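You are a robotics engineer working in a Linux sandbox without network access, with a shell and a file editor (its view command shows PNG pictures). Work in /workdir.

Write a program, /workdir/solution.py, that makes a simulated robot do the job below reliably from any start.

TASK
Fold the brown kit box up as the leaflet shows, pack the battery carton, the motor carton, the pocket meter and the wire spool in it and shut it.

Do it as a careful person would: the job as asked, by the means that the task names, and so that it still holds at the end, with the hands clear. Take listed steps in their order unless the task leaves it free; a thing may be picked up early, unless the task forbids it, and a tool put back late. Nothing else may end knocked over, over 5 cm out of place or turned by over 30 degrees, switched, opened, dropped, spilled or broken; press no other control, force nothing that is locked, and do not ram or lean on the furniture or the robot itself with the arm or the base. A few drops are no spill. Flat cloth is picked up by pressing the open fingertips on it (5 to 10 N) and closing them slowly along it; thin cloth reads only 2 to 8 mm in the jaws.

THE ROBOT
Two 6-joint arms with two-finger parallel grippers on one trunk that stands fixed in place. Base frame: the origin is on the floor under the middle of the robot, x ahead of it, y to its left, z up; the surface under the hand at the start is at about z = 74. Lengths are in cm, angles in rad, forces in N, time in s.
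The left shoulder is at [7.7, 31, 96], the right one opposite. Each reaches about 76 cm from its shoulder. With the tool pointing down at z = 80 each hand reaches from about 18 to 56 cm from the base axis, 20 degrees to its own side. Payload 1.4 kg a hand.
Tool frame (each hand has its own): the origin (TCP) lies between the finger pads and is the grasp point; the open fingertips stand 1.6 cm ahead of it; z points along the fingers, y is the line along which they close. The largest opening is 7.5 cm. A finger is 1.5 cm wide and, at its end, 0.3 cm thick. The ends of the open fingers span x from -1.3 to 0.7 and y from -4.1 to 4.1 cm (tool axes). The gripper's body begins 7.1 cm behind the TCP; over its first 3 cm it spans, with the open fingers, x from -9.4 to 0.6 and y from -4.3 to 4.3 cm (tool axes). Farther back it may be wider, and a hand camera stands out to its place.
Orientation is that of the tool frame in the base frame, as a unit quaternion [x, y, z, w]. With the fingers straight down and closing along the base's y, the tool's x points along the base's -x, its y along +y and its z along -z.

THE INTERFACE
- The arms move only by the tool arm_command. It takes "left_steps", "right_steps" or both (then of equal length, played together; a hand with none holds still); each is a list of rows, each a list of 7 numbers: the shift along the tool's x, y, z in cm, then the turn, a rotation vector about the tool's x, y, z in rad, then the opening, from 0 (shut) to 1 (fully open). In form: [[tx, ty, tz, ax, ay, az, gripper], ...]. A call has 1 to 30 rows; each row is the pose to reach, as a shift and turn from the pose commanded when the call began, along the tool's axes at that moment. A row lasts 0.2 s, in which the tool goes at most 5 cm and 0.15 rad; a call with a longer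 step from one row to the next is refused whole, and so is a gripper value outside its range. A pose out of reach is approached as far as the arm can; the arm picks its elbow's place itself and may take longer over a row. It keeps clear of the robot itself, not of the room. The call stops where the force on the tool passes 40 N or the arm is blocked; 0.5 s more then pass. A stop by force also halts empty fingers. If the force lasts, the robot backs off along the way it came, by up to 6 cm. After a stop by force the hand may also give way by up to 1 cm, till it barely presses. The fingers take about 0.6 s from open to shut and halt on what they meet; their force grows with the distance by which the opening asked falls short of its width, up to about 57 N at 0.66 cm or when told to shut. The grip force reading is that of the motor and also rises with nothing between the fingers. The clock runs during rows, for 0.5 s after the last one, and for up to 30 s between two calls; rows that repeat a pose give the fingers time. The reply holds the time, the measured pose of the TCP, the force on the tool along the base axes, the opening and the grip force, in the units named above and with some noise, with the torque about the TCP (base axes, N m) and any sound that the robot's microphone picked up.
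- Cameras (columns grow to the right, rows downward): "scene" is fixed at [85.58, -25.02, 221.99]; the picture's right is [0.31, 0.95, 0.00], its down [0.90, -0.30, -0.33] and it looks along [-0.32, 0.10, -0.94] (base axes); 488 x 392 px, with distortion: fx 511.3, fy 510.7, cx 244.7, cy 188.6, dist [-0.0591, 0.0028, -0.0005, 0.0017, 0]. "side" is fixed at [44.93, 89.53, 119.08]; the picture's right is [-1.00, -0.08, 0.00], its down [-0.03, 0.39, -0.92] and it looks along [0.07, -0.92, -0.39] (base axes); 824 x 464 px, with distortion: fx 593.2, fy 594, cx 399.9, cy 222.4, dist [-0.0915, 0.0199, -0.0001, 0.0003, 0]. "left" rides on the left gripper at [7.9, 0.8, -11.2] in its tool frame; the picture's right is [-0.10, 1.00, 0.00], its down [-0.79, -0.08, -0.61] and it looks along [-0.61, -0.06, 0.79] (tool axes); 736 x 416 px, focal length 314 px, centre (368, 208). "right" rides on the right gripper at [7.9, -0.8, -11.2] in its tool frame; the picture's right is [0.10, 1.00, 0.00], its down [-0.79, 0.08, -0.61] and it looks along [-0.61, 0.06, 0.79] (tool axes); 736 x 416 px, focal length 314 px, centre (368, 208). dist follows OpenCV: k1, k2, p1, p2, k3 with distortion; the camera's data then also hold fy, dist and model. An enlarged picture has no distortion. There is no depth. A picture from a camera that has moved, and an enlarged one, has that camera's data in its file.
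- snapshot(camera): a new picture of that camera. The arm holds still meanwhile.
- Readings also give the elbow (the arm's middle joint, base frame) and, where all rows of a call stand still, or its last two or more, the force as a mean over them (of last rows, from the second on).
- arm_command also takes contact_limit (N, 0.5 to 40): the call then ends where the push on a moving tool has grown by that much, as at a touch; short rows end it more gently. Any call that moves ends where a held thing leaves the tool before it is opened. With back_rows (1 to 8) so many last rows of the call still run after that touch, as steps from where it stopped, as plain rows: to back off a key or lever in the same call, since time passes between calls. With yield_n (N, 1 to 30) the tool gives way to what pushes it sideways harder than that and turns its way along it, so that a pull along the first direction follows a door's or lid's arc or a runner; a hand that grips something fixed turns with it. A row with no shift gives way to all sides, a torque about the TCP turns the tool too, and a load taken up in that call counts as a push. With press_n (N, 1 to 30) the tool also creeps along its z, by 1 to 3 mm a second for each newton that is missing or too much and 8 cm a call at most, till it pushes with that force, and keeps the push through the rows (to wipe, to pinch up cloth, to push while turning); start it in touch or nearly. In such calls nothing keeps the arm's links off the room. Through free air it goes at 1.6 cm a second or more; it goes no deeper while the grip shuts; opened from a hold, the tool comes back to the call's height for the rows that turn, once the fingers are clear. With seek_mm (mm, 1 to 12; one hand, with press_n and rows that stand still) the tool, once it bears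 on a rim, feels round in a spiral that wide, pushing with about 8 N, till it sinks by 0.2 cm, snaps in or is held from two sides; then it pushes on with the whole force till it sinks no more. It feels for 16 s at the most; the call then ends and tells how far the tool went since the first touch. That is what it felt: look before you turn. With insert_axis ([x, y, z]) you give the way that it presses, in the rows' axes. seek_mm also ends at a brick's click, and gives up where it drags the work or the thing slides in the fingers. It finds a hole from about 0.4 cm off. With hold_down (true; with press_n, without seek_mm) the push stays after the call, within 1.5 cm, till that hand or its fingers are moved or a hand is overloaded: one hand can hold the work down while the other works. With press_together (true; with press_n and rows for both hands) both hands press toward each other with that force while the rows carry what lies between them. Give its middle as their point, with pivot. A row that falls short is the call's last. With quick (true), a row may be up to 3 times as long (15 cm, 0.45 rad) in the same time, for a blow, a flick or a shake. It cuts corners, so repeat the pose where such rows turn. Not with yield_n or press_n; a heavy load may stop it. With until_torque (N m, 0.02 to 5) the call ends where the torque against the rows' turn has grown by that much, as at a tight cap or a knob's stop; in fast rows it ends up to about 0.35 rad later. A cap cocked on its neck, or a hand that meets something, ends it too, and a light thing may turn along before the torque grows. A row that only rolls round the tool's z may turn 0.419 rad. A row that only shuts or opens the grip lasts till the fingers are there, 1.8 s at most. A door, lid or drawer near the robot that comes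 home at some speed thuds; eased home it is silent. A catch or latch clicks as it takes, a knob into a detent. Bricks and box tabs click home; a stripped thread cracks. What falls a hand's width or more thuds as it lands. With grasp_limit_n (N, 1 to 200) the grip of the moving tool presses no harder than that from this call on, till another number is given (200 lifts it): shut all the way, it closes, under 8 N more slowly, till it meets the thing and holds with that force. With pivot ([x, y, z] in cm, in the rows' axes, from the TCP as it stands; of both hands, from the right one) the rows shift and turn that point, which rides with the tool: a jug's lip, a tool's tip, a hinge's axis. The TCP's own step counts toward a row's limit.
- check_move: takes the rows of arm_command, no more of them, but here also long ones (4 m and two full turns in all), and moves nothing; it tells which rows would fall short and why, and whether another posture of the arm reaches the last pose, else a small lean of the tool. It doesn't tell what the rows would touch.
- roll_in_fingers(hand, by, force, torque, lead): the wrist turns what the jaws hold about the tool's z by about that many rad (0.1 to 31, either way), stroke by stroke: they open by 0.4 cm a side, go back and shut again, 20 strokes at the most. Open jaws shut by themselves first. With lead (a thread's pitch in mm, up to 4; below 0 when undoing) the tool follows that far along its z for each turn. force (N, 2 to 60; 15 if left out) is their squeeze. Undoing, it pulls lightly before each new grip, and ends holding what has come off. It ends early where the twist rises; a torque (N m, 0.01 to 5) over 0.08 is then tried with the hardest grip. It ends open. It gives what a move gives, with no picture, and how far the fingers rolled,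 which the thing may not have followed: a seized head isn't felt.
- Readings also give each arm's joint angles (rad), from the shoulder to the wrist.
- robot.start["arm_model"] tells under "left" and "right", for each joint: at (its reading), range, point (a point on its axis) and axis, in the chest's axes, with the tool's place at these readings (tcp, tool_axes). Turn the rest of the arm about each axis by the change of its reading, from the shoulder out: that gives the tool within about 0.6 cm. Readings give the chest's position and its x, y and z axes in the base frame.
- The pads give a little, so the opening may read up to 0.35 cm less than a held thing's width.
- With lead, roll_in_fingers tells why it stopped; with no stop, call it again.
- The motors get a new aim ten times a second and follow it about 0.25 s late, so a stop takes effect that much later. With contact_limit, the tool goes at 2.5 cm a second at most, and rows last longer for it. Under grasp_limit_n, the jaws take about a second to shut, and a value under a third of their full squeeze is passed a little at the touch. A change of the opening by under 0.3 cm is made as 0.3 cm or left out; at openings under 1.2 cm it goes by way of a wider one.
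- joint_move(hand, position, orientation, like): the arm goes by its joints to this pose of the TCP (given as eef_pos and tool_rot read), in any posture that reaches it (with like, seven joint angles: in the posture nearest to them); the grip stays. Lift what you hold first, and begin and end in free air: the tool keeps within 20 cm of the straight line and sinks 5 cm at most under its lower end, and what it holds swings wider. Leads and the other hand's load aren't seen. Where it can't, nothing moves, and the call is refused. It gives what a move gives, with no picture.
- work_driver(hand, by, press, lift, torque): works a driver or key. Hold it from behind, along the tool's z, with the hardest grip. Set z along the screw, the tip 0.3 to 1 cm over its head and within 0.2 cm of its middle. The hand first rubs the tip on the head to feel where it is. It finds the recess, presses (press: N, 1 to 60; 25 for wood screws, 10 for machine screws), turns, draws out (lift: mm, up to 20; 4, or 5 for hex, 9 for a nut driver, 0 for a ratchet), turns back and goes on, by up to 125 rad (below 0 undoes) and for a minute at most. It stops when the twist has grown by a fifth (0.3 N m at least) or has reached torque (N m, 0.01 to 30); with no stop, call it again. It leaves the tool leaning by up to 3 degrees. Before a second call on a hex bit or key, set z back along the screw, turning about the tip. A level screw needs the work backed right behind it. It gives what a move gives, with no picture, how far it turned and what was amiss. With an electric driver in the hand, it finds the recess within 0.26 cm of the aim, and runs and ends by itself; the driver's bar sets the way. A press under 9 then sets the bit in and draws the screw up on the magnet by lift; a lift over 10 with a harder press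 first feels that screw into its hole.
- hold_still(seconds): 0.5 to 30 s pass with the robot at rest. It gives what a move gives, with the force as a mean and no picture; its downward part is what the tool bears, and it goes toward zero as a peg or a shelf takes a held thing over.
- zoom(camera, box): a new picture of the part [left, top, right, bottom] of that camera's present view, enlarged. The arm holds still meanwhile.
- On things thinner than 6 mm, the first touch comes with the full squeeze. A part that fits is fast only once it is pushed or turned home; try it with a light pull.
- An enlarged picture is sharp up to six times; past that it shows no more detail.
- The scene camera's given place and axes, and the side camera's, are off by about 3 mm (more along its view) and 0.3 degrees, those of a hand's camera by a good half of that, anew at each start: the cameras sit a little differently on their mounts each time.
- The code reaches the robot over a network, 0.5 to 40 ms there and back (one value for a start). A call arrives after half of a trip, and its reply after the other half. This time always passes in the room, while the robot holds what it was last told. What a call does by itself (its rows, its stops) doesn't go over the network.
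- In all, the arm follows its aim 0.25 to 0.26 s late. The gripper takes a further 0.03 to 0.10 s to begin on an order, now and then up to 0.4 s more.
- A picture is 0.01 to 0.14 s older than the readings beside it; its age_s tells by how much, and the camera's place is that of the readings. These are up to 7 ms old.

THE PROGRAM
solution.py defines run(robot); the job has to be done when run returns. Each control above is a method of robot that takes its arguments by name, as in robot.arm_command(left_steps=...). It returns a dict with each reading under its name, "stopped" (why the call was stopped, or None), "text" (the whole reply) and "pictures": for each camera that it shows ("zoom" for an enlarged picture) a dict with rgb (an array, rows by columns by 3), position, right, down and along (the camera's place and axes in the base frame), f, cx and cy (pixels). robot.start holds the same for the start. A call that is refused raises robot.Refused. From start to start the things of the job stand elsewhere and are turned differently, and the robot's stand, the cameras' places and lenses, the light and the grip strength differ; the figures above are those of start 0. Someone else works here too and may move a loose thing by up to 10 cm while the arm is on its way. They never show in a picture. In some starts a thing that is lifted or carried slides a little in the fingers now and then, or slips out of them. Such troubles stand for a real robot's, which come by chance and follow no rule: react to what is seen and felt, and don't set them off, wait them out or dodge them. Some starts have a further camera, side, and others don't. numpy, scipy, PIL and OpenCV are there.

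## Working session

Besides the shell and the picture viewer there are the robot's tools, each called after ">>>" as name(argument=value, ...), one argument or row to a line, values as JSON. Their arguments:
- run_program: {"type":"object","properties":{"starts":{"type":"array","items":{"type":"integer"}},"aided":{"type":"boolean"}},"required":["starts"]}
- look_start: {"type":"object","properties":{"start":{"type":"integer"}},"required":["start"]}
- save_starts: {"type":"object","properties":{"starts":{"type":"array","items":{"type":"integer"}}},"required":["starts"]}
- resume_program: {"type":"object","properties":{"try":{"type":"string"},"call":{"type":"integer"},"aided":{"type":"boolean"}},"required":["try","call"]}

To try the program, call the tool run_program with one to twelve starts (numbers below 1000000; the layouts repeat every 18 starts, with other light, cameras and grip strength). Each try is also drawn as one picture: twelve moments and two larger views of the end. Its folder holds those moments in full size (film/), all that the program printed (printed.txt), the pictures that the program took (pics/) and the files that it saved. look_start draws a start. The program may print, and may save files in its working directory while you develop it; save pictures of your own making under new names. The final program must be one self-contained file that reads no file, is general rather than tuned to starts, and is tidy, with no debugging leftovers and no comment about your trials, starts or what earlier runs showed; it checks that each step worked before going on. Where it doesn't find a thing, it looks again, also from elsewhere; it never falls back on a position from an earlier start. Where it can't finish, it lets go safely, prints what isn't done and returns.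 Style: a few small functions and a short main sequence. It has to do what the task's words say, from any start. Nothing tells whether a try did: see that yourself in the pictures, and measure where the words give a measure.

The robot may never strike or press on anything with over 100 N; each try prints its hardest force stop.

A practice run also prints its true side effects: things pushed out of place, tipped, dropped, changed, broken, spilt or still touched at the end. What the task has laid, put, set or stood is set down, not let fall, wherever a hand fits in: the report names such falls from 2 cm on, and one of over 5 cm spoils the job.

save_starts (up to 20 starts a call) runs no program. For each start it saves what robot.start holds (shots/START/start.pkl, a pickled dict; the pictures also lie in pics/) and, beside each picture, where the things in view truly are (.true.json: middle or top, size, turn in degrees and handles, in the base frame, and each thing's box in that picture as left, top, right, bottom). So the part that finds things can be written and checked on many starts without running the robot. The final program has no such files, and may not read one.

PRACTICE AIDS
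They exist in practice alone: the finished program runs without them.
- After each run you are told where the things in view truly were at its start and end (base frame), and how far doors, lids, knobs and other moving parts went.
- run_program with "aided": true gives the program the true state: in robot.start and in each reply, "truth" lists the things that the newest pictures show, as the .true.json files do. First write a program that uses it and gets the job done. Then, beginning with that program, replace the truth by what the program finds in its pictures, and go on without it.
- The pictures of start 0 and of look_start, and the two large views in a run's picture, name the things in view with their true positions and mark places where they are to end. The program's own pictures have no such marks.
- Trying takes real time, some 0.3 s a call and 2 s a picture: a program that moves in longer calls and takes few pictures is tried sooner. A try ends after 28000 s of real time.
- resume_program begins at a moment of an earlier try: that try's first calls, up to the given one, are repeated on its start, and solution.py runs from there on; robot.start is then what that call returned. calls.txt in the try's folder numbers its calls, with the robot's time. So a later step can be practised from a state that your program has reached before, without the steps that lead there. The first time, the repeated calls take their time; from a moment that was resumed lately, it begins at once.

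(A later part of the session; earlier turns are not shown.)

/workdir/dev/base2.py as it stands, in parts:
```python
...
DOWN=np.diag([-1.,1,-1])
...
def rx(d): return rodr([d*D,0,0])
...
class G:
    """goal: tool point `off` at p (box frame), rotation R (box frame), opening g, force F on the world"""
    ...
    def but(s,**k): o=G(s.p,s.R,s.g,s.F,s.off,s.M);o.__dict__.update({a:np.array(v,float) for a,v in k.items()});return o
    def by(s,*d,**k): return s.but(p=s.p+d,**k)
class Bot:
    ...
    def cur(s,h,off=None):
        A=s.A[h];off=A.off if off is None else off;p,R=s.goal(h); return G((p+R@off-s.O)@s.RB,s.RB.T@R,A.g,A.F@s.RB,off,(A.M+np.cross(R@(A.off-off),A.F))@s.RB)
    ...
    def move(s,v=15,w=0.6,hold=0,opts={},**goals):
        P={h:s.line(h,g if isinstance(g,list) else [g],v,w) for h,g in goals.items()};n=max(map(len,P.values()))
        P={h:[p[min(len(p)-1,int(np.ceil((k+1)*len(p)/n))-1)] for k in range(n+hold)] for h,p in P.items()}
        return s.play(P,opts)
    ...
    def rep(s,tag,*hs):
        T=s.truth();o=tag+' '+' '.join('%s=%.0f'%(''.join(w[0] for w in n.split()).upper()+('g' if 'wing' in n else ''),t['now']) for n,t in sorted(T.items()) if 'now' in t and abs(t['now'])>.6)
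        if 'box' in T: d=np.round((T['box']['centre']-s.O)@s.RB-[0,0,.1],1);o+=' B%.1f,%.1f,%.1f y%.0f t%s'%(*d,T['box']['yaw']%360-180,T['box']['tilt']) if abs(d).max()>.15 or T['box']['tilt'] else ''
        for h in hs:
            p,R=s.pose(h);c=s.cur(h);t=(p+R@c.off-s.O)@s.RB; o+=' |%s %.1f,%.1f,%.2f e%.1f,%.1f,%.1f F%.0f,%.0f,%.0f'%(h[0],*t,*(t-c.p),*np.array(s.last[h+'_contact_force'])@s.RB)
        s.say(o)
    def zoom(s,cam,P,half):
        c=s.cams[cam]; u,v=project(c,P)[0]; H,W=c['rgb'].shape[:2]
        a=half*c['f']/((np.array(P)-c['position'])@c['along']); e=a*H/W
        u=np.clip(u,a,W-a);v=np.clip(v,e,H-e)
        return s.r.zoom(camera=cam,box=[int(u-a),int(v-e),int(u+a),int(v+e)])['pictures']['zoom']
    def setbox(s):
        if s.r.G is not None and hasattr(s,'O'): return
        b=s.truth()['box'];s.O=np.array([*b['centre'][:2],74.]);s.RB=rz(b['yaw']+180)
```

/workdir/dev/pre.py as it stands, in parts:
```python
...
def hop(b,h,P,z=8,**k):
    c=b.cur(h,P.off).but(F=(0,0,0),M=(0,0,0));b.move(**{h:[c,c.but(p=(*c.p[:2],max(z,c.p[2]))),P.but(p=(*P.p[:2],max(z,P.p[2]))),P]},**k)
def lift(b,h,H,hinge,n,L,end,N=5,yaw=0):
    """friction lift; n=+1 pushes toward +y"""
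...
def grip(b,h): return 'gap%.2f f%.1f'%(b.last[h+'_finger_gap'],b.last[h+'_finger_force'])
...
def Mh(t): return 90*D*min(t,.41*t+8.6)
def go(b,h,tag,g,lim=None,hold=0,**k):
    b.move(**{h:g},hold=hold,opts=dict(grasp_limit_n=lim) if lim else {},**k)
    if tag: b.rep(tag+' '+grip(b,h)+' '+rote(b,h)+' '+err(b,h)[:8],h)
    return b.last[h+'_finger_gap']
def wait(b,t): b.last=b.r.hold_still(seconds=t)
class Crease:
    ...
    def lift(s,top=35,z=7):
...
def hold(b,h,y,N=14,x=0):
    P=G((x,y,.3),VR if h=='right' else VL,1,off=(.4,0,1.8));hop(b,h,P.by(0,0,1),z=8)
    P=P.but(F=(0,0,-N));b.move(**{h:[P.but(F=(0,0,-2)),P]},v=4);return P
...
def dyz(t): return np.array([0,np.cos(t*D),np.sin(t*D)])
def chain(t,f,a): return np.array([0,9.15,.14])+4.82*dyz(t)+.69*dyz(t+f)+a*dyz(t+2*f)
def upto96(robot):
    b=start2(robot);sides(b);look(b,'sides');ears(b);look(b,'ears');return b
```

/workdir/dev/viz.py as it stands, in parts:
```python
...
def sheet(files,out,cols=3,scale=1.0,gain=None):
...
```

>>> resume_program(
  try="044_start17",
  call=96,
  aided=true,
)

```text
start 17: the program ran to its end; ended at 245 s after 11 calls; force stops 0; side effects: kit box is still touched; picture: runs/045_start17/film.png
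truly, at the start (base frame, cm): brown kit box middle [40.8, 5.0, 74.1], turned -178.0 degrees; battery carton middle [63.6, 24.4, 74.8], turned -121.0 degrees; brown kit box inside top [40.9, 4.9, 74.3], turned -178.0 degrees; motor carton middle [29.4, 28.1, 75.1], turned -89.0 degrees; pocket meter middle [60.7, 7.6, 75.0], turned 176.0 degrees; wire spool middle [37.8, 31.6, 75.0], turned 59.0 degrees; brown kit box right back ear middle [30.1, -6.8, 74.1], turned to 0.0 degrees (shut 90.0, open 0.0); brown kit box right side middle [29.8, 4.7, 74.1], turned to 0.0 degrees (shut 90.0, open 0.0); brown kit box right front ear middle [29.5, 16.5, 74.1], turned to -0.0 degrees (shut 90.0, open 0.0); brown kit box inner wall middle [40.4, 22.0, 74.1], turned to 0.0 degrees (shut 90.0, open 0.0); brown kit box wall top middle [40.5, 19.3, 74.1], turned to -0.0 degrees (shut 90.0, open 0.0); brown kit box front wall middle [40.5, 16.6, 74.1], turned to -0.0 degrees (shut 90.0, open 0.0); brown kit box back wall middle [41.2, -6.5, 74.1], turned to -0.0 degrees (shut 90.0, open 0.0); brown kit box right lid wing middle [31.4, -18.2, 74.1], turned to 0.0 degrees (shut 90.0, open 0.0); brown kit box lid middle [41.5, -17.6, 74.1], turned to 0.0 degrees (shut 90.0, open 0.0); brown kit box left front ear middle [51.6, 17.1, 74.1], turned to -0.0 degrees (shut 90.0, open 0.0)
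truly, at the end (base frame, cm): brown kit box middle [39.2, -2.4, 74.1], turned 176.0 degrees; battery carton middle [63.6, 24.4, 74.8], turned -121.0 degrees; brown kit box inside top [39.2, -2.6, 74.3], turned 176.0 degrees; motor carton middle [29.4, 28.1, 75.1], turned -89.0 degrees; pocket meter middle [60.7, 7.6, 75.0], turned 176.0 degrees; wire spool middle [37.8, 31.6, 75.0], turned 59.0 degrees; brown kit box right side middle [30.1, -1.8, 76.5], turned to 79.1 degrees (shut 90.0, open 0.0); brown kit box left side middle [48.1, -3.0, 76.5], turned to 83.2 degrees (shut 90.0, open 0.0); brown kit box inner wall middle [40.3, 14.6, 74.2], turned to 0.5 degrees (shut 90.0, open 0.0); brown kit box right back ear middle [32.2, -11.0, 77.0], turned to 85.9 degrees (shut 90.0, open 0.0); brown kit box left back ear middle [44.9, -12.0, 76.8], turned to 82.9 degrees (shut 90.0, open 0.0); brown kit box back wall middle [38.4, -14.0, 74.1], turned to 0.1 degrees (shut 90.0, open 0.0); brown kit box wall top middle [40.2, 11.9, 74.2], turned to 0.4 degrees (shut 90.0, open 0.0); brown kit box front wall middle [40.0, 9.2, 74.1], turned to -0.0 degrees (shut 90.0, open 0.0); brown kit box right front ear middle [33.6, 7.2, 77.1], turned to 82.6 degrees (shut 90.0, open 0.0); brown kit box left front ear middle [45.9, 6.5, 76.9], turned to 80.8 degrees (shut 90.0, open 0.0)
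truly, parts that move: brown kit box right back ear turns from 90 (shut) to 0 (open) degrees: 0 at the start, -1.2 to 151.2 on the way, 85.9 at the end; brown kit box right side turns from 90 (shut) to 0 (open) degrees: 0 at the start, 0 to 87.4 on the way, 79.1 at the end; brown kit box right front ear turns from 90 (shut) to 0 (open) degrees: -0 at the start, -1.2 to 145.4 on the way, 82.6 at the end; brown kit box inner wall turns from 90 (shut) to 0 (open) degrees: 0 at the start, -0.4 to 5.2 on the way, 0.5 at the end; brown kit box wall top turns from 90 (shut) to 0 (open) degrees: -0 at the start, -0.1 to 5.8 on the way, 0.4 at the end; brown kit box front wall turns from 90 (shut) to 0 (open) degrees: -0 at the start, -0 to 7.9 on the way, -0 at the end; brown kit box back wall turns from 90 (shut) to 0 (open) degrees: -0 at the start, -0 to 0.2 on the way, 0.1 at the end; brown kit box right lid wing turns from 90 (shut) to 0 (open) degrees: 0 at the start, 0 to 0.3 on the way, 0.3 at the end
```

```bash
cd /workdir; ./L
```

```text
/workdir/runs/045_start17
#96 ears LFE=81 LLWg=1 RFE=83 RS=79 B0.7,0.2,-0.0 y-4 t0
#101 push LBE=83 LFE=81 LS=83 RBE=86 RFE=83 RS=79 |l -0.0,18.8,0.31 e-0.0,-0.5,0.1 F1,6,-0
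#102 lift FW=8 IW=5 LBE=83 LFE=81 LS=83 RBE=86 RFE=83 RS=79 WT=6 |l -0.0,18.4,2.67 e-0.0,-0.5,-0.2 F2,5,-1
#103 lift LBE=83 LFE=81 LS=83 RBE=86 RFE=83 RS=79 |l -0.5,16.3,5.61 e-0.5,-1.5,0.3 F6,2,-5
#104 lift LBE=83 LFE=81 LS=83 RBE=86 RFE=83 RS=79 |l -0.7,14.9,6.66 e-0.7,-1.0,-0.7 F3,1,-1
#105 w LBE=83 LFE=81 LS=83 RBE=86 RFE=83 RS=79 |l -0.7,14.9,6.67 e-0.7,-1.1,-0.7 F1,0,-1
#106 rel LBE=83 LFE=81 LS=83 RBE=86 RFE=83 RS=79
```

```bash
cd /workdir; grep -l "IW=" runs/0[0-3]*/log.txt; for f in $(grep -l "IW=" runs/0[0-3]*/log.txt); do echo $f; grep "IW=" $f | cut -c1-170 | head -8; done; grep -h "LF=" runs/0[0-3]*/log.txt | cut -c1-170 | head -20
```

```text
a10 BW=1.9 L=4.5 LF=1.4 B0.5,-0.6,-0.0 y-178 t0 |r 0.33,-33.75,4.79 e0.28,-2.29,-0.95 F-1,-8,0
a15 BW=3.4 L=7.8 LF=2.6 B0.5,-0.5,-0.0 y-178 t0 |r 0.39,-33.36,6.76 e0.34,-2.29,-0.93 F1,-9,0
a20 BW=5.2 L=10.9 LF=3.9 B0.5,-0.5,-0.0 y-178 t0 |r 0.36,-32.87,8.73 e0.31,-2.35,-0.87 F-1,-7,1
a30 BW=7.0 L=19.3 LF=5.2 B0.5,-0.5,-0.0 y-178 t0 |r 0.33,-31.41,12.40 e0.29,-2.42,-0.82 F-1,-7,2
a40 L=41.9 LF=5.2 B0.5,-0.5,-0.0 y-178 t0 |r 0.29,-28.27,16.58 e0.25,-1.43,0.01 F7,-9,2
a50 L=54.4 LF=5.1 B0.5,-0.5,-0.0 y-178 t0 |r 0.27,-24.92,19.65 e0.25,-0.70,0.19 F0,-3,2
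a60 BW=3.5 L=61.4 LF=4.7 B0.5,-0.5,-0.0 y-178 t0 |r 0.23,-21.60,21.90 e0.21,-0.39,0.14 F3,-2,1
a70 BW=7.6 L=67.6 LF=4.1 B0.5,-0.5,-0.0 y-178 t0 |r 0.20,-18.06,23.50 e0.19,-0.17,0.05 F2,-1,1
a60 BW=3.6 L=63.1 LF=3.4 B0.5,-0.5,-0.0 y-178 t0 |r 0.08,-21.18,22.12 e0.07,0.03,0.36 F-1,1,0
a50 L=56.7 LF=3.2 B0.5,-0.5,-0.0 y-178 t0 |r 0.19,-24.45,20.06 e0.16,-0.25,0.59 F-2,-0,2
a40 L=46.2 LF=2.9 B0.5,-0.5,-0.0 y-178 t0 |r 0.25,-27.41,17.58 e0.22,-0.61,0.96 F-4,-1,4
a30 L=34.1 LF=2.6 B0.5,-0.5,-0.0 y-178 t0 |r 0.32,-30.25,14.19 e0.27,-1.32,0.88 F-1,-5,4
a20 L=20.4 LF=2.6 B0.5,-0.5,-0.0 y-178 t0 |r 0.33,-32.52,9.61 e0.29,-2.01,-0.01 F-0,-6,3
a10 L=8.1 LF=1.7 B0.5,-0.5,-0.0 y-178 t0 |r 0.32,-33.67,5.20 e0.29,-2.20,-0.52 F-2,-6,1
off LF=0.9 B0.5,-0.5,-0.0 y-178 t0 |r 0.14,-38.73,4.92 e0.08,0.00,0.13 F-1,1,0
10s LF=0.9 B0.5,-0.6,-0.0 y-178 t0
rest LF=1
flat LF=1
a55 F6 g0.7 LF=1 |r -0.0,-34.8,0.45 e-0.0,0.4,0.1 F-2,-3,1
```

```bash
cd /workdir; cat > dev/i3.py <<'E'
def main(robot):
    b=upto96(robot);h='left'
    c=Crease(b,h,(0,13.9),Y,5.3,DOWN,-Y*0,.6);c.lift(top=38);b.move(left=b.cur(h).by(0,0,6,F=(0,0,0)));b.rep('up')
    b.zoom('side',b.O+b.RB@[0,10,3],14)
E
./mk i3 17 044 96
```

```text
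L finger [29. -4. 89.  1.] R body [ 29. -10.  85.   2.]
arm-arm min 4.3 at call 82; calls under: []
plateL min 3.0 at call 79; calls under: []
plateR min 2.2 at call 29; calls under: []
tableL min -2.7 at call 95; calls under: [50 51 52 53 54 56 91 92 93 94 95 97]
tableR min -5.9 at call 13; calls under: [ 2  3 11 12 13 14 15 17 18 19 20 21]
```

>>> resume_program(
  try="044_start17",
  call=96,
  aided=true,
)

```text
start 17: the program ran to its end; ended at 245 s after 11 calls; force stops 0; side effects: none; picture: runs/046_start17/film.png
truly, at the start (base frame, cm): brown kit box middle [40.8, 5.0, 74.1], turned -178.0 degrees; battery carton middle [63.6, 24.4, 74.8], turned -121.0 degrees; brown kit box inside top [40.9, 4.9, 74.3], turned -178.0 degrees; motor carton middle [29.4, 28.1, 75.1], turned -89.0 degrees; pocket meter middle [60.7, 7.6, 75.0], turned 176.0 degrees; wire spool middle [37.8, 31.6, 75.0], turned 59.0 degrees; brown kit box right back ear middle [30.1, -6.8, 74.1], turned to 0.0 degrees (shut 90.0, open 0.0); brown kit box right side middle [29.8, 4.7, 74.1], turned to 0.0 degrees (shut 90.0, open 0.0); brown kit box right front ear middle [29.5, 16.5, 74.1], turned to -0.0 degrees (shut 90.0, open 0.0); brown kit box inner wall middle [40.4, 22.0, 74.1], turned to 0.0 degrees (shut 90.0, open 0.0); brown kit box wall top middle [40.5, 19.3, 74.1], turned to -0.0 degrees (shut 90.0, open 0.0); brown kit box front wall middle [40.5, 16.6, 74.1], turned to -0.0 degrees (shut 90.0, open 0.0); brown kit box back wall middle [41.2, -6.5, 74.1], turned to -0.0 degrees (shut 90.0, open 0.0); brown kit box right lid wing middle [31.4, -18.2, 74.1], turned to 0.0 degrees (shut 90.0, open 0.0); brown kit box lid middle [41.5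, -17.6, 74.1], turned to 0.0 degrees (shut 90.0, open 0.0); brown kit box left front ear middle [51.6, 17.1, 74.1], turned to -0.0 degrees (shut 90.0, open 0.0)
truly, at the end (base frame, cm): brown kit box middle [39.4, -2.4, 74.2], turned 177.0 degrees; battery carton middle [63.6, 24.4, 74.8], turned -121.0 degrees; brown kit box inside top [39.4, -2.6, 74.3], turned 177.0 degrees; motor carton middle [29.4, 28.1, 75.1], turned -89.0 degrees; pocket meter middle [60.7, 7.6, 75.0], turned 176.0 degrees; wire spool middle [37.8, 31.6, 75.0], turned 59.0 degrees; brown kit box inner wall middle [40.2, 14.5, 74.8], turned to 16.2 degrees (shut 90.0, open 0.0); brown kit box wall top middle [40.1, 11.9, 74.2], turned to -0.6 degrees (shut 90.0, open 0.0); brown kit box front wall middle [40.0, 9.2, 74.2], turned to -0.0 degrees (shut 90.0, open 0.0); brown kit box left front ear middle [45.9, 6.6, 76.9], turned to 81.0 degrees (shut 90.0, open 0.0); brown kit box right front ear middle [33.6, 7.1, 77.1], turned to 82.4 degrees (shut 90.0, open 0.0); brown kit box left side middle [48.3, -2.8, 76.6], turned to 83.4 degrees (shut 90.0, open 0.0); brown kit box right side middle [30.3, -1.9, 76.5], turned to 79.0 degrees (shut 90.0, open 0.0); brown kit box lid flap middle [37.8, -35.6, 74.2], turned to 0.0 degrees (shut 90.0, open 0.0); brown kit box left back ear middle [45.2, -11.8, 76.8], turned to 82.8 degrees (shut 90.0, open 0.0); brown kit box right back ear middle [32.5, -11.1, 77.0], turned to 85.7 degrees (shut 90.0, open 0.0)
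truly, parts that move: brown kit box right back ear turns from 90 (shut) to 0 (open) degrees: 0 at the start, 0 to 85.9 on the way, 85.7 at the end; brown kit box right side turns from 90 (shut) to 0 (open) degrees: 0 at the start, 0 to 79.1 on the way, 79 at the end; brown kit box right front ear turns from 90 (shut) to 0 (open) degrees: -0 at the start, -0 to 82.6 on the way, 82.4 at the end; brown kit box inner wall turns from 90 (shut) to 0 (open) degrees: 0 at the start, -0.4 to 37.2 on the way, 16.2 at the end; brown kit box wall top turns from 90 (shut) to 0 (open) degrees: -0 at the start, -0.6 to 9.7 on the way, -0.6 at the end; brown kit box front wall turns from 90 (shut) to 0 (open) degrees: -0 at the start, -0.3 to 0.3 on the way, -0 at the end; brown kit box back wall turns from 90 (shut) to 0 (open) degrees: -0 at the start, -0 to -0 on the way, -0 at the end; brown kit box right lid wing turns from 90 (shut) to 0 (open) degrees: 0 at the start, 0 to 0.3 on the way, 0.3 at the end
```

```bash
cd /workdir; ./L | sed 's/LBE=83 LFE=81 LS=83 RBE=86 RFE=83 RS=79//'
```

```text
/workdir/runs/046_start17
#96 ears LFE=81 LLWg=1 RFE=83 RS=79 B0.7,0.2,-0.0 y-4 t0
#100 close gap5.38 f1.6 r-0.0,0.8,0.4 err 3.6  LBE=83 LFE=81 LS=83 RBE=86 RFE=82 RS=79 B-0.0,0.3,0.1 y-4 t0 |l -0.2,14.0,-0.07 e-0.2,0.2,-0.4 F-0,2,14
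#102 f20 gap4.85 f14.9 r-0.8,1.5,0.7 err 5.9  IW=14 LBE=83 LFE=81 LS=83 RBE=86 RFE=82 RS=79 WT=10 B-0.0,0.3,-0.0 y-4 t0 |l -0.2,14.0,-0.19 e-0.2,0.1,-0.5 F2,-0,22
#103 top gap4.22 f5.0 r0.2,1.3,-0.0 err 6.2  IW=37 LBE=83 LFE=82 LS=84 RBE=86 RFE=82 RS=79 WT=5 B-0.0,0.2,0.1 y-4 t0 |l -0.2,14.2,-0.16 e-0.2,0.3,-0.4 F3,-1,18
#105 open gap6.20 f0.1 r1.9,0.5,0.2 err 1.8  IW=16 LBE=83 LFE=81 LS=83 RBE=86 RFE=82 RS=79 B0.2,0.0,0.1 y-3 t0 |l -0.2,14.7,0.09 e-0.2,0.8,-0.2 F-3,3,7
#106 up IW=16 LBE=83 LFE=81 LS=83 RBE=86 RFE=82 RS=79 B0.2,0.0,0.1 y-3 t0
```

```bash
cd /workdir; cat >> dev/pre.py <<'E'
def roll(t,f,beta,mode):
    psi=t+2*f;C=chain(t,f,3.4);n=dyz(psi+90);cr=lambda a,c:np.cross(a,c)[0];O=chain(0,0,0)-5.51*Y
    M1,M2=.9*Mh(t),.9*Mh(f)*min(1,t/40);F=n*M2/3.75;rest=M1-cr(C-O,F);L=C-.35*n;gap=0 if mode==0 else 7.5;M=0*X
    e=dyz(beta-90)
    if mode==2:
        w=dyz(t-90);gap=(.15-(L-O)@w)/(e@w);T=L+gap*e;FT=-w*rest/((T-O)@dyz(t));M=np.cross(T-L,FT);F=F+FT
    else: F=F+dyz(psi)*np.clip(rest/cr(C-O,dyz(psi)),-.3*M2/3.75,.4*M2/3.75)
    return G(L,rx(beta-90)@DOWN,gap/7.5,F,(.1,-gap/2,1.8),M)
def front1(b,h='left'):
    c=Crease(b,h,(0,13.9),Y,5.3,DOWN,-Y*0,.6);c.lift(top=38);b.move(left=b.cur(h).by(0,0,6,F=(0,0,0)));b.rep('up')
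    b.zoom('side',b.O+b.RB@[0,10,3],14)
E
cat > dev/i4.py <<'E'
def main(robot):
    b=upto96(robot);h='left';front1(b);b.move(left=b.cur(h));b.setbox()
    H=hold(b,'right',-4,16);P=G((0,17.8,.45),rx(-58)@DOWN)
    hop(b,h,P.by(0,3,.6),z=5);b.move(left=[P.by(0,2,0,F=-Z),P.but(F=-2*Y-Z)],v=4);b.rep('under',h)
    for a in((15,10,32,0),(30,12,32,0),(45,15,35,0),(58,19,42,0),(62,21,45,1),(70,27,52,1),(78,40,60,1),(82,48,65,2),(85,57,70,2),(88,70,80,2),(90,82,88,2)):
        g=roll(*a);c=b.cur(h)
        gs=[g] if a[3]!=1 or c.g>.5 else [g.but(g=k,off=(.1,-3.75*k,1.8)) for k in np.arange(1,7)/6]
        b.move(left=gs,right=H.but(F=H.F-.6*g.F[1]*Y),v=4);b.rep(str(a[:2])+grip(b,h),h)
        if a[1] in(27,48,70): b.zoom('side',b.O+b.RB@[0,10,3],14)
    go(b,h,'shut',g.but(p=(0,8.3,1.2),g=0,F=-3*Z,M=0*X,R=DOWN,off=(.1,-.45,1.8)),200,4)
    go(b,h,'open',G((0,8.8,1.2),DOWN,.6));b.move(left=G((0,8.8,8),DOWN,.6));b.rep('up');b.zoom('side',b.O+b.RB@[0,10,3],14)
E
./mk i4 17 046 107
```

```text
L body [ 41. -11.  92.   2.] R wrist [ 41. -12.  92.   3.]
arm-arm min -4.3 at call 119; calls under: [116 118 119 120 121]
plateL min 3.0 at call 79; calls under: []
plateR min 2.2 at call 29; calls under: []
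tableL min -2.7 at call 95; calls under: [50 51 52 53 54 56 91 92 93 94 95 97]
tableR min -5.9 at call 13; calls under: [ 2  3 11 12 13 14 15 17 18 19 20 21]
```

```bash
cd /workdir; cat > tmp/t1.py <<'E'
exec(open('/workdir/solution.py').read())
for a in((15,10,32,0),(30,12,32,0),(45,15,35,0),(58,19,42,0),(62,21,45,1),(70,27,52,1),(78,40,60,1),(82,48,65,2),(85,57,70,2),(88,70,80,2),(90,82,88,2)):
    g=roll(*a);print(a,g.p,g.g*7.5,g.F,g.M)
E
python3 tmp/t1.py; tail -22 tmp/log.txt | cut -c1-150
```

```text
(15, 10, 32, 0) [ 0.   17.42  3.34] 0.0 [ 0.   -0.35  1.48] [0. 0. 0.]
(30, 12, 32, 0) [ 0.   16.12  5.56] 0.0 [ 0.   -2.53  2.29] [0. 0. 0.]
(45, 15, 35, 0) [ 0.   14.12  7.34] 0.0 [ 0.   -5.8  -0.17] [0. 0. 0.]
(58, 19, 42, 0) [ 0.   11.85  8.32] 0.0 [ 0.   -6.06 -1.5 ] [0. 0. 0.]
(62, 21, 45, 1) [ 0.   11.01  8.46] 7.5 [ 0.   -6.2  -1.96] [0. 0. 0.]
(70, 27, 52, 1) [0.   9.1  8.37] 7.5 [ 0.   -6.41 -3.76] [0. 0. 0.]
(78, 40, 60, 1) [0.   6.81 7.06] 7.5 [ 0.   -5.76 -7.84] [0. 0. 0.]
(82, 48, 65, 2) [0.   5.99 5.91] 4.267185027084549 [ 0.   -6.25 -9.83] [-7.4  0.   0. ]
(85, 57, 70, 2) [0.   5.7  4.59] 4.11739179624493 [  0.    -8.92 -10.27] [-13.74   0.     0.  ]
(88, 70, 80, 2) [0.   6.14 2.92] 3.2839404187805035 [  0.   -18.35  -8.4 ] [-13.17   0.     0.  ]
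(90, 82, 88, 2) [0.   7.19 1.88] 2.1081778157521893 [  0.   -34.04  -4.39] [-3.63  0.    0.  ]
#85 rel  B3.8,11.0,-0.0 y2 t0
#88 ears  B3.8,11.0,-0.0 y2 t0
#92 close gap5.40 f0.0 r3.2,3.9,0.0 err 0.0   B3.8,11.0,-0.0 y2 t0 |l -2.2,15.4,-2.76 e-2.2,1.6,-3.0 F0,0,1
#94 f20 gap4.30 f0.0 r0.2,6.1,1.4 err 0.0   B3.8,11.0,-0.0 y2 t0 |l -3.0,14.8,-4.74 e-3.0,0.9,-5.0 F0,0,1
#95 top gap4.30 f0.0 r-5.7,6.4,3.2 err 0.0   B3.8,11.0,-0.0 y2 t0 |l -2.8,12.8,-5.29 e-2.8,-1.1,-5.6 F0,0,1
#97 open gap6.20 f0.0 r2.7,2.0,0.0 err 0.0   B3.8,11.0,-0.0 y2 t0 |l -1.1,15.1,-1.39 e-1.1,1.2,-1.7 F0,0,1
#98 up  B3.8,11.0,-0.0 y2 t0
#104 under  B3.8,11.0,-0.0 y2 t0 |l -0.2,17.6,0.38 e-0.2,-0.2,-0.1 F0,0,1
#105 (15, 10)gap0.00 f0.0  B3.8,11.0,-0.0 y2 t0 |l 0.1,17.1,3.95 e0.1,-0.3,0.6 F0,0,1
#106 (30, 12)gap0.00 f0.0  B3.8,11.0,-0.0 y2 t0 |l -0.0,15.3,6.84 e-0.0,-0.8,1.3 F0,0,1
#107 (45, 15)gap0.00 f0.0  B3.8,11.0,-0.0 y2 t0 |l -0.3,12.9,8.25 e-0.3,-1.2,0.9 F0,0,1
#108 (58, 19)gap0.00 f0.0  B3.8,11.0,-0.0 y2 t0 |l -0.3,10.5,8.95 e-0.3,-1.3,0.6 F0,0,1
#109 (62, 21)gap7.50 f0.0  B3.8,11.0,-0.0 y2 t0 |l -0.3,10.0,8.77 e-0.3,-1.1,0.3 F0,0,1
#110 (70, 27)gap7.50 f0.0  B3.8,11.0,-0.0 y2 t0 |l -0.4,8.1,8.18 e-0.4,-1.0,-0.2 F0,0,1
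#112 (78, 40)gap7.50 f0.0  B3.8,11.0,-0.0 y2 t0 |l -0.8,6.7,5.29 e-0.8,-0.2,-1.8 F0,0,1
#113 (82, 48)gap4.27 f0.0  B3.8,11.0,-0.0 y2 t0 |l -0.9,5.5,3.98 e-0.9,-0.5,-1.9 F0,0,1
#115 (85, 57)gap4.12 f0.0  B3.8,11.0,-0.0 y2 t0 |l -0.5,3.4,3.50 e-0.5,-2.3,-1.1 F0,0,1
#116 (88, 70)gap3.28 f0.0  B3.8,11.0,-0.0 y2 t0 |l 0.7,-3.4,5.76 e0.7,-9.5,2.8 F0,0,1
#118 (90, 82)gap2.11 f0.0  B3.8,11.0,-0.0 y2 t0 |l 0.3,-12.9,12.62 e0.3,-20.1,10.7 F0,0,1
#119 shut gap0.00 f0.0 r0.7,0.4,0.0 err 0.0   B3.8,11.0,-0.0 y2 t0 |l -0.2,8.6,0.44 e-0.2,0.3,-0.8 F0,0,1
#120 open gap4.50 f0.0 r-0.0,-0.0,0.0 err 0.0   B3.8,11.0,-0.0 y2 t0 |l -0.0,8.8,1.20 e-0.0,0.0,-0.0 F0,0,1
#121 up  B3.8,11.0,-0.0 y2 t0
```

```bash
cd /workdir; python3 - <<'E'
s=open('dev/pre.py').read()
s=s.replace("gap=(.15-(L-O)@w)/(e@w);T=L+gap*e;FT=","gap=(.15-(L-O)@w)/(e@w);T=L+gap*e\n        if beta>=t: T=O+4.8*dyz(t)+.15*w;gap=(T-L)@e\n        FT=")
open('dev/pre.py','w').write(s)
s=open('dev/i4.py').read()
s=s.replace("(82,48,65,2),(85,57,70,2),(88,70,80,2),(90,82,88,2)","(82,48,65,2),(85,57,78,2),(87,64,88,2),(88,72,91,2),(90,82,91,2)").replace("(27,48,70)","(27,48,72)").replace("F=-3*Z,M=0*X,","F=-3*Z,M=55*X,")
open('dev/i4.py','w').write(s)
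s=open('tmp/t1.py').read()
s=s.replace("(82,48,65,2),(85,57,70,2),(88,70,80,2),(90,82,88,2)","(82,48,65,2),(85,57,78,2),(87,64,88,2),(88,72,91,2),(90,82,91,2)")
open('tmp/t1.py','w').write(s)
E
./mk i4 17 046 107; python3 tmp/t1.py | tail -5
```

```text
L finger [39. -3. 84.  1.] R finger [40. -8. 82.  1.]
arm-arm min 2.3 at call 115; calls under: []
plateL min 3.0 at call 79; calls under: []
plateR min 2.2 at call 29; calls under: []
tableL min -2.7 at call 95; calls under: [50 51 52 53 54 56 91 92 93 94 95 97]
tableR min -5.9 at call 13; calls under: [ 2  3 11 12 13 14 15 17 18 19 20 21]
(82, 48, 65, 2) [0.   5.99 5.91] 4.267185027084549 [ 0.   -6.25 -9.83] [-7.4  0.   0. ]
(85, 57, 78, 2) [0.   5.7  4.59] 4.006962362774768 [  0.    -6.89 -10.45] [-5.3  0.   0. ]
(87, 64, 88, 2) [0.   5.81 3.62] 3.6904186000987 [  0.    -3.48 -10.18] [16.49 -0.    0.  ]
(88, 72, 91, 2) [0.   6.3  2.73] 3.2046086214507836 [ 0.   -2.68 -8.36] [32.4 -0.   0. ]
(90, 82, 91, 2) [0.   7.19 1.88] 2.159903521799725 [ 0.   -1.87 -4.39] [52.47  0.    0.  ]
```

>>> resume_program(
  try="046_start17",
  call=107,
  aided=true,
)

```text
start 17: the program ran to its end; ended at 277 s after 24 calls; force stops 0; side effects: kit box is still touched; kit box inner is still touched; picture: runs/047_start17/film.png
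truly, at the start (base frame, cm): brown kit box middle [40.8, 5.0, 74.1], turned -178.0 degrees; battery carton middle [63.6, 24.4, 74.8], turned -121.0 degrees; brown kit box inside top [40.9, 4.9, 74.3], turned -178.0 degrees; motor carton middle [29.4, 28.1, 75.1], turned -89.0 degrees; pocket meter middle [60.7, 7.6, 75.0], turned 176.0 degrees; wire spool middle [37.8, 31.6, 75.0], turned 59.0 degrees; brown kit box right back ear middle [30.1, -6.8, 74.1], turned to 0.0 degrees (shut 90.0, open 0.0); brown kit box right side middle [29.8, 4.7, 74.1], turned to 0.0 degrees (shut 90.0, open 0.0); brown kit box right front ear middle [29.5, 16.5, 74.1], turned to -0.0 degrees (shut 90.0, open 0.0); brown kit box inner wall middle [40.4, 22.0, 74.1], turned to 0.0 degrees (shut 90.0, open 0.0); brown kit box wall top middle [40.5, 19.3, 74.1], turned to -0.0 degrees (shut 90.0, open 0.0); brown kit box front wall middle [40.5, 16.6, 74.1], turned to -0.0 degrees (shut 90.0, open 0.0); brown kit box back wall middle [41.2, -6.5, 74.1], turned to -0.0 degrees (shut 90.0, open 0.0); brown kit box right lid wing middle [31.4, -18.2, 74.1], turned to 0.0 degrees (shut 90.0, open 0.0); brown kit box lid middle [41.5, -17.6, 74.1], turned to 0.0 degrees (shut 90.0, open 0.0); brown kit box left front ear middle [51.6, 17.1, 74.1], turned to -0.0 degrees (shut 90.0, open 0.0)
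truly, at the end (base frame, cm): brown kit box middle [39.5, -2.3, 74.1], turned 177.0 degrees; battery carton middle [63.6, 24.4, 74.8], turned -121.0 degrees; brown kit box inside top [39.5, -2.5, 74.3], turned 177.0 degrees; motor carton middle [29.4, 28.1, 75.1], turned -89.0 degrees; pocket meter middle [60.7, 7.6, 75.0], turned 176.0 degrees; wire spool middle [37.8, 31.6, 75.0], turned 59.0 degrees; brown kit box inner wall middle [40.0, 9.1, 81.5], turned to 20.1 degrees (shut 90.0, open 0.0); brown kit box wall top middle [40.0, 8.9, 78.8], turned to 2.9 degrees (shut 90.0, open 0.0); brown kit box front wall middle [40.0, 7.8, 76.3], turned to 65.3 degrees (shut 90.0, open 0.0); brown kit box back wall middle [38.9, -13.9, 74.1], turned to 0.1 degrees (shut 90.0, open 0.0); brown kit box right back ear middle [32.5, -11.0, 77.1], turned to 85.7 degrees (shut 90.0, open 0.0); brown kit box left back ear middle [45.5, -11.8, 77.0], turned to 82.8 degrees (shut 90.0, open 0.0); brown kit box left front ear middle [46.2, 6.5, 77.1], turned to 83.1 degrees (shut 90.0, open 0.0); brown kit box right front ear middle [33.6, 7.2, 77.1], turned to 82.6 degrees (shut 90.0, open 0.0); brown kit box right side middle [30.3, -1.9, 76.5], turned to 77.0 degrees (shut 90.0, open 0.0); brown kit box left side middle [48.6, -2.8, 76.5], turned to 78.8 degrees (shut 90.0, open 0.0)
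truly, parts that move: brown kit box right back ear turns from 90 (shut) to 0 (open) degrees: 0 at the start, 0 to 85.9 on the way, 85.7 at the end; brown kit box right side turns from 90 (shut) to 0 (open) degrees: 0 at the start, 0 to 79.1 on the way, 77 at the end; brown kit box right front ear turns from 90 (shut) to 0 (open) degrees: -0 at the start, -0 to 86 on the way, 82.6 at the end; brown kit box inner wall turns from 90 (shut) to 0 (open) degrees: 0 at the start, -0.4 to 37.2 on the way, 20.1 at the end; brown kit box wall top turns from 90 (shut) to 0 (open) degrees: -0 at the start, -2.9 to 9.7 on the way, 2.9 at the end; brown kit box front wall turns from 90 (shut) to 0 (open) degrees: -0 at the start, -0.3 to 77.4 on the way, 65.3 at the end; brown kit box back wall turns from 90 (shut) to 0 (open) degrees: -0 at the start, -0 to 0.1 on the way, 0.1 at the end; brown kit box right lid wing turns from 90 (shut) to 0 (open) degrees: 0 at the start, 0 to 0.3 on the way, 0.3 at the end
```

```bash
cd /workdir; ./L | sed 's/LBE=8. //; s/RBE=8. //'
```

```text
/workdir/runs/047_start17
#112 under FW=1 IW=17 LFE=81 LS=83 RFE=82 RS=79 WT=1 |l -0.0,17.7,0.20 e-0.0,-0.1,-0.2 F-0,2,-0
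#113 (15, 10)gap0.00 f12.2 FW=11 IW=23 LFE=81 LS=83 RFE=82 RS=79 WT=5 |l -0.1,17.3,3.20 e-0.1,-0.1,-0.1 F1,2,-6
#114 (30, 12)gap0.00 f12.0 FW=27 IW=27 LFE=81 LS=83 RFE=82 RS=79 WT=7 |l 0.0,15.7,5.65 e0.0,-0.4,0.1 F2,2,-2
#115 (45, 15)gap0.00 f12.6 FW=47 IW=28 LFE=81 LS=83 RFE=82 RS=79 WT=8 |l -0.0,13.3,7.42 e-0.0,-0.8,0.1 F-2,-0,0
#116 (58, 19)gap0.00 f12.2 FW=64 IW=28 LFE=84 LS=82 RFE=83 RS=79 WT=8 |l -0.0,10.9,8.41 e-0.0,-1.0,0.1 F3,2,-1
#117 (62, 21)gap7.49 f0.0 FW=33 IW=17 LFE=81 LS=81 RFE=83 RS=78 |l -0.3,9.7,8.80 e-0.3,-1.3,0.3 F-2,1,1
#118 (70, 27)gap7.49 f0.0 FW=33 IW=17 LFE=81 LS=81 RFE=83 RS=78 |l -0.5,8.0,7.79 e-0.5,-1.1,-0.6 F7,1,-2
#120 (78, 40)gap7.49 f0.1 FW=36 IW=18 LFE=81 LS=81 RFE=83 RS=78 WT=1 |l -0.8,6.6,5.18 e-0.8,-0.2,-1.9 F-1,1,0
#121 (82, 48)gap6.04 f1.4 FW=54 IW=18 LFE=81 LS=81 RFE=83 RS=78 WT=2 |l -0.8,6.3,3.64 e-0.8,0.3,-2.3 F-6,5,2
#123 (85, 57)gap4.03 f6.1 FW=77 IW=9 LFE=87 LS=80 RFE=86 RS=77 WT=-3 |l -0.7,5.8,3.11 e-0.7,0.1,-1.5 F-1,4,1
#124 (87, 64)gap3.73 f3.9 FW=76 IW=15 LFE=86 LS=80 RFE=86 RS=77 |l -0.7,6.8,2.22 e-0.7,1.0,-1.4 F2,-1,5
#125 (88, 72)gap3.43 f10.8 FW=71 IW=18 LFE=85 LS=80 RFE=84 RS=77 WT=2 |l -0.6,7.7,1.84 e-0.6,1.4,-0.9 F-1,4,6
#127 (90, 82)gap3.40 f14.6 FW=67 IW=21 LFE=84 LS=80 RFE=83 RS=77 WT=3 |l -0.7,8.8,1.73 e-0.7,1.6,-0.2 F8,-2,4
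#128 shut gap3.33 f53.9 r6.5,0.9,0.4 err 1.4  FW=54 IW=28 LFE=81 LS=80 RFE=83 RS=77 WT=7 |l -0.7,10.8,1.19 e-0.7,2.5,-0.0 F-1,1,5
#129 open gap4.55 f1.1 r3.1,1.4,0.6 err 1.4  FW=55 IW=27 LFE=81 LS=80 RFE=83 RS=77 WT=7 |l -0.6,10.1,1.42 e-0.6,1.3,0.2 F-3,4,3
#130 up FW=65 IW=20 LFE=83 LS=79 RFE=83 RS=77 WT=3
```

```bash
cd /workdir; sed -i 's/C=chain(t,f,3.4)/C=chain(t,f,3.1)/; s/F=n\*M2\/3.75;rest/F=n*M2\/3.9;rest/; s/gap=0 if mode==0 else 7.5/gap=0 if mode==0 else 6/' dev/pre.py
cat > dev/i4.py <<'E'
def main(robot):
    b=upto96(robot);h='left';front1(b);b.move(left=b.cur(h));b.setbox()
    H=hold(b,'right',-4,16);P=G((0,17.8,.45),rx(-58)@DOWN)
    hop(b,h,P.by(0,3,.6),z=5);b.move(left=[P.by(0,2,0,F=-Z),P.but(F=-2*Y-Z)],v=4);b.rep('under',h)
    gs=[roll(*a) for a in((15,10,32,0),(30,12,32,0),(45,15,35,0),(58,19,42,0),(68,24,50,0))]
    b.move(left=gs,right=H.but(F=H.F+4*Y),v=4);b.rep('up',h);wait(b,3)
    back=lambda *a:roll(*a).but(F=0*X)
    b.move(left=[back(55,17,45,0),back(40,14,40,0),back(28,12,40,0)],right=H,v=6);b.rep('rel',h)
    b.move(left=back(28,12,42,1),hold=2);b.rep('open',h)
    for a in((45,15,42,1),(58,19,45,1),(70,27,52,1),(75,33,56,1),(78,40,60,1),(82,48,65,2),(85,57,78,2),(87,64,88,2),(88,72,91,2),(90,82,91,2)):
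        g=roll(*a)
        b.move(left=g,right=H.but(F=H.F-.6*g.F[1]*Y),v=4);b.rep(str(a[:2])+grip(b,h),h)
        if a[1] in(27,48,72): b.zoom('side',b.O+b.RB@[0,10,3],14)
    go(b,h,'shut',g.but(p=(0,8.3,1.2),g=0,F=-3*Z,M=55*X,R=DOWN,off=(.1,-.45,1.8)),200,4)
    go(b,h,'open',G((0,8.8,1.2),DOWN,.6));b.move(left=G((0,8.8,8),DOWN,.6));b.rep('up');b.zoom('side',b.O+b.RB@[0,10,3],14)
E
./mk i4 17 047 112
```

```text
L finger [39. -4. 84.  1.] R finger [40. -8. 82.  1.]
arm-arm min 2.1 at call 117; calls under: []
plateL min 3.0 at call 79; calls under: []
plateR min 2.2 at call 29; calls under: []
tableL min -2.7 at call 95; calls under: [50 51 52 53 54 56 91 92 93 94 95 97]
tableR min -5.9 at call 13; calls under: [ 2  3 11 12 13 14 15 17 18 19 20 21]
```

>>> resume_program(
  try="047_start17",
  call=112,
  aided=true,
)

```text
start 17: the program ran to its end; ended at 288 s after 21 calls; force stops 0; side effects: kit box is still touched; kit box inner is still touched; picture: runs/048_start17/film.png
truly, at the start (base frame, cm): brown kit box middle [40.8, 5.0, 74.1], turned -178.0 degrees; battery carton middle [63.6, 24.4, 74.8], turned -121.0 degrees; brown kit box inside top [40.9, 4.9, 74.3], turned -178.0 degrees; motor carton middle [29.4, 28.1, 75.1], turned -89.0 degrees; pocket meter middle [60.7, 7.6, 75.0], turned 176.0 degrees; wire spool middle [37.8, 31.6, 75.0], turned 59.0 degrees; brown kit box right back ear middle [30.1, -6.8, 74.1], turned to 0.0 degrees (shut 90.0, open 0.0); brown kit box right side middle [29.8, 4.7, 74.1], turned to 0.0 degrees (shut 90.0, open 0.0); brown kit box right front ear middle [29.5, 16.5, 74.1], turned to -0.0 degrees (shut 90.0, open 0.0); brown kit box inner wall middle [40.4, 22.0, 74.1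], turned to 0.0 degrees (shut 90.0, open 0.0); brown kit box wall top middle [40.5, 19.3, 74.1], turned to -0.0 degrees (shut 90.0, open 0.0); brown kit box front wall middle [40.5, 16.6, 74.1], turned to -0.0 degrees (shut 90.0, open 0.0); brown kit box back wall middle [41.2, -6.5, 74.1], turned to -0.0 degrees (shut 90.0, open 0.0); brown kit box right lid wing middle [31.4, -18.2, 74.1], turned to 0.0 degrees (shut 90.0, open 0.0); brown kit box lid middle [41.5, -17.6, 74.1], turned to 0.0 degrees (shut 90.0, open 0.0); brown kit box left front ear middle [51.6, 17.1, 74.1], turned to -0.0 degrees (shut 90.0, open 0.0)
truly, at the end (base frame, cm): brown kit box middle [39.5, -2.3, 74.1], turned 177.0 degrees; battery carton middle [63.6, 24.4, 74.8], turned -121.0 degrees; brown kit box inside top [39.5, -2.5, 74.3], turned 177.0 degrees; motor carton middle [29.4, 28.1, 75.1], turned -89.0 degrees; pocket meter middle [60.7, 7.6, 75.0], turned 176.0 degrees; wire spool middle [37.8, 31.6, 75.0], turned 59.0 degrees; brown kit box inner wall middle [40.0, 9.3, 81.0], turned to 27.0 degrees (shut 90.0, open 0.0); brown kit box wall top middle [40.1, 9.7, 78.4], turned to 22.0 degrees (shut 90.0, open 0.0); brown kit box back wall middle [38.9, -13.9, 74.1], turned to 0.2 degrees (shut 90.0, open 0.0); brown kit box front wall middle [40.0, 8.2, 76.1], turned to 53.6 degrees (shut 90.0, open 0.0); brown kit box right back ear middle [32.6, -11.0, 77.0], turned to 85.7 degrees (shut 90.0, open 0.0); brown kit box left back ear middle [45.4, -11.8, 76.9], turned to 82.8 degrees (shut 90.0, open 0.0); brown kit box left front ear middle [46.1, 6.6, 77.0], turned to 81.0 degrees (shut 90.0, open 0.0); brown kit box right front ear middle [33.7, 7.1, 77.1], turned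 to 82.6 degrees (shut 90.0, open 0.0); brown kit box right side middle [30.4, -1.9, 76.5], turned to 79.1 degrees (shut 90.0, open 0.0); brown kit box left side middle [48.5, -2.8, 76.5], turned to 81.0 degrees (shut 90.0, open 0.0)
truly, parts that move: brown kit box right back ear turns from 90 (shut) to 0 (open) degrees: 0 at the start, 0 to 85.7 on the way, 85.7 at the end; brown kit box right side turns from 90 (shut) to 0 (open) degrees: 0 at the start, 0 to 81.1 on the way, 79.1 at the end; brown kit box right front ear turns from 90 (shut) to 0 (open) degrees: -0 at the start, -0 to 112.6 on the way, 82.6 at the end; brown kit box inner wall turns from 90 (shut) to 0 (open) degrees: 0 at the start, 0 to 53.2 on the way, 27 at the end; brown kit box wall top turns from 90 (shut) to 0 (open) degrees: -0 at the start, -0.6 to 43 on the way, 22 at the end; brown kit box front wall turns from 90 (shut) to 0 (open) degrees: -0 at the start, -0 to 94.5 on the way, 53.6 at the end; brown kit box back wall turns from 90 (shut) to 0 (open) degrees: -0 at the start, -0 to 0.2 on the way, 0.2 at the end; brown kit box right lid wing turns from 90 (shut) to 0 (open) degrees: 0 at the start, 0 to 0 on the way, 0 at the end
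```

```bash
cd /workdir; ./L | sed 's/LBE=8. //; s/RBE=8. //'
```

```text
/workdir/runs/048_start17
#112 under FW=1 IW=17 LFE=81 LS=83 RFE=82 RS=79 WT=1 |l -0.0,17.7,0.20 e-0.0,-0.1,-0.2 F-0,2,-0
#113 up FW=82 IW=27 LFE=88 LS=81 RFE=88 RS=78 WT=7 |l -0.2,8.4,8.44 e-0.2,-1.5,0.2 F1,0,-1
#115 rel FW=44 IW=18 LFE=81 LS=81 RFE=83 RS=78 WT=1 |l 0.0,16.1,5.03 e0.0,0.0,-0.0 F-0,-1,1
#116 open FW=44 IW=18 LFE=81 LS=81 RFE=83 RS=78 WT=1 |l 0.1,16.0,5.10 e0.1,-0.1,0.0 F-1,-1,0
#117 (45, 15)gap5.97 f0.0 FW=57 IW=18 LFE=82 LS=81 RFE=83 RS=78 WT=1 |l -0.2,13.0,7.32 e-0.2,-1.1,0.3 F7,2,-4
#118 (58, 19)gap5.97 f0.1 FW=72 IW=19 LFE=85 LS=80 RFE=84 RS=77 WT=2 |l -0.3,10.9,8.28 e-0.3,-1.0,0.3 F0,1,-2
#119 (70, 27)gap5.97 f0.1 FW=88 IW=23 LFE=89 LS=80 RFE=89 RS=77 WT=5 |l -0.3,8.0,8.24 e-0.3,-1.2,0.1 F7,-0,-1
#121 (75, 33)gap5.97 f0.3 FW=91 IW=32 LFE=96 LS=80 RFE=94 RS=77 WT=11 |l -0.3,6.9,7.57 e-0.3,-1.1,-0.1 F-1,2,1
#122 (78, 40)gap5.97 f0.5 FW=94 IW=40 LFE=109 LS=79 RFE=105 RS=77 WT=15 |l -0.4,6.2,6.92 e-0.4,-0.9,-0.0 F-2,3,5
#123 (82, 48)gap3.96 f0.1 FW=94 IW=45 LFE=115 LS=78 RFE=110 RS=78 WT=32 |l -0.3,5.4,5.78 e-0.3,-0.9,-0.1 F7,4,6
#125 (85, 57)gap3.63 f0.1 FW=94 IW=48 LFE=114 LS=78 RFE=111 RS=79 WT=34 |l -0.2,5.1,5.50 e-0.2,-0.8,0.8 F-0,7,11
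#126 (87, 64)gap3.33 f0.0 FW=94 IW=52 LFE=114 LS=80 RFE=112 RS=80 WT=34 |l -0.2,5.3,5.18 e-0.2,-0.8,1.4 F-2,5,12
#127 (88, 72)gap3.07 f3.1 FW=94 IW=53 LFE=114 LS=80 RFE=112 RS=80 WT=35 |l -0.2,5.5,5.11 e-0.2,-0.9,2.1 F-2,3,15
#129 (90, 82)gap2.18 f5.9 FW=93 IW=50 LFE=113 LS=81 RFE=113 RS=81 WT=38 |l -0.1,6.4,5.08 e-0.1,-0.9,2.9 F-7,5,16
#130 shut gap0.00 f41.3 r-0.9,-1.0,-0.0 err 5.3  FW=93 IW=44 LFE=111 LS=81 RFE=111 RS=81 WT=43 |l 0.0,7.5,5.10 e0.0,-0.8,3.9 F-2,-2,19
#131 open gap4.55 f1.3 r4.0,0.2,0.4 err 2.3  FW=43 IW=28 LFE=81 LS=82 RFE=83 RS=79 WT=25 |l 0.0,10.7,2.52 e0.0,1.9,1.3 F4,1,5
#132 up FW=54 IW=27 LFE=81 LS=81 RFE=83 RS=79 WT=22
```

```bash
cd /workdir; python3 - <<'E'
import sys;sys.path.insert(0,'dev')
from viz import *
f=sorted(glob.glob('runs/048*/pics/*zoom*.png'));print(f)
sheet(f[-4:],'tmp/a.png',2,.9,.7)
E
```

```text
['runs/048_start17/pics/159_zoom.png', 'runs/048_start17/pics/163_zoom.png', 'runs/048_start17/pics/167_zoom.png', 'runs/048_start17/pics/173_zoom.png']
```

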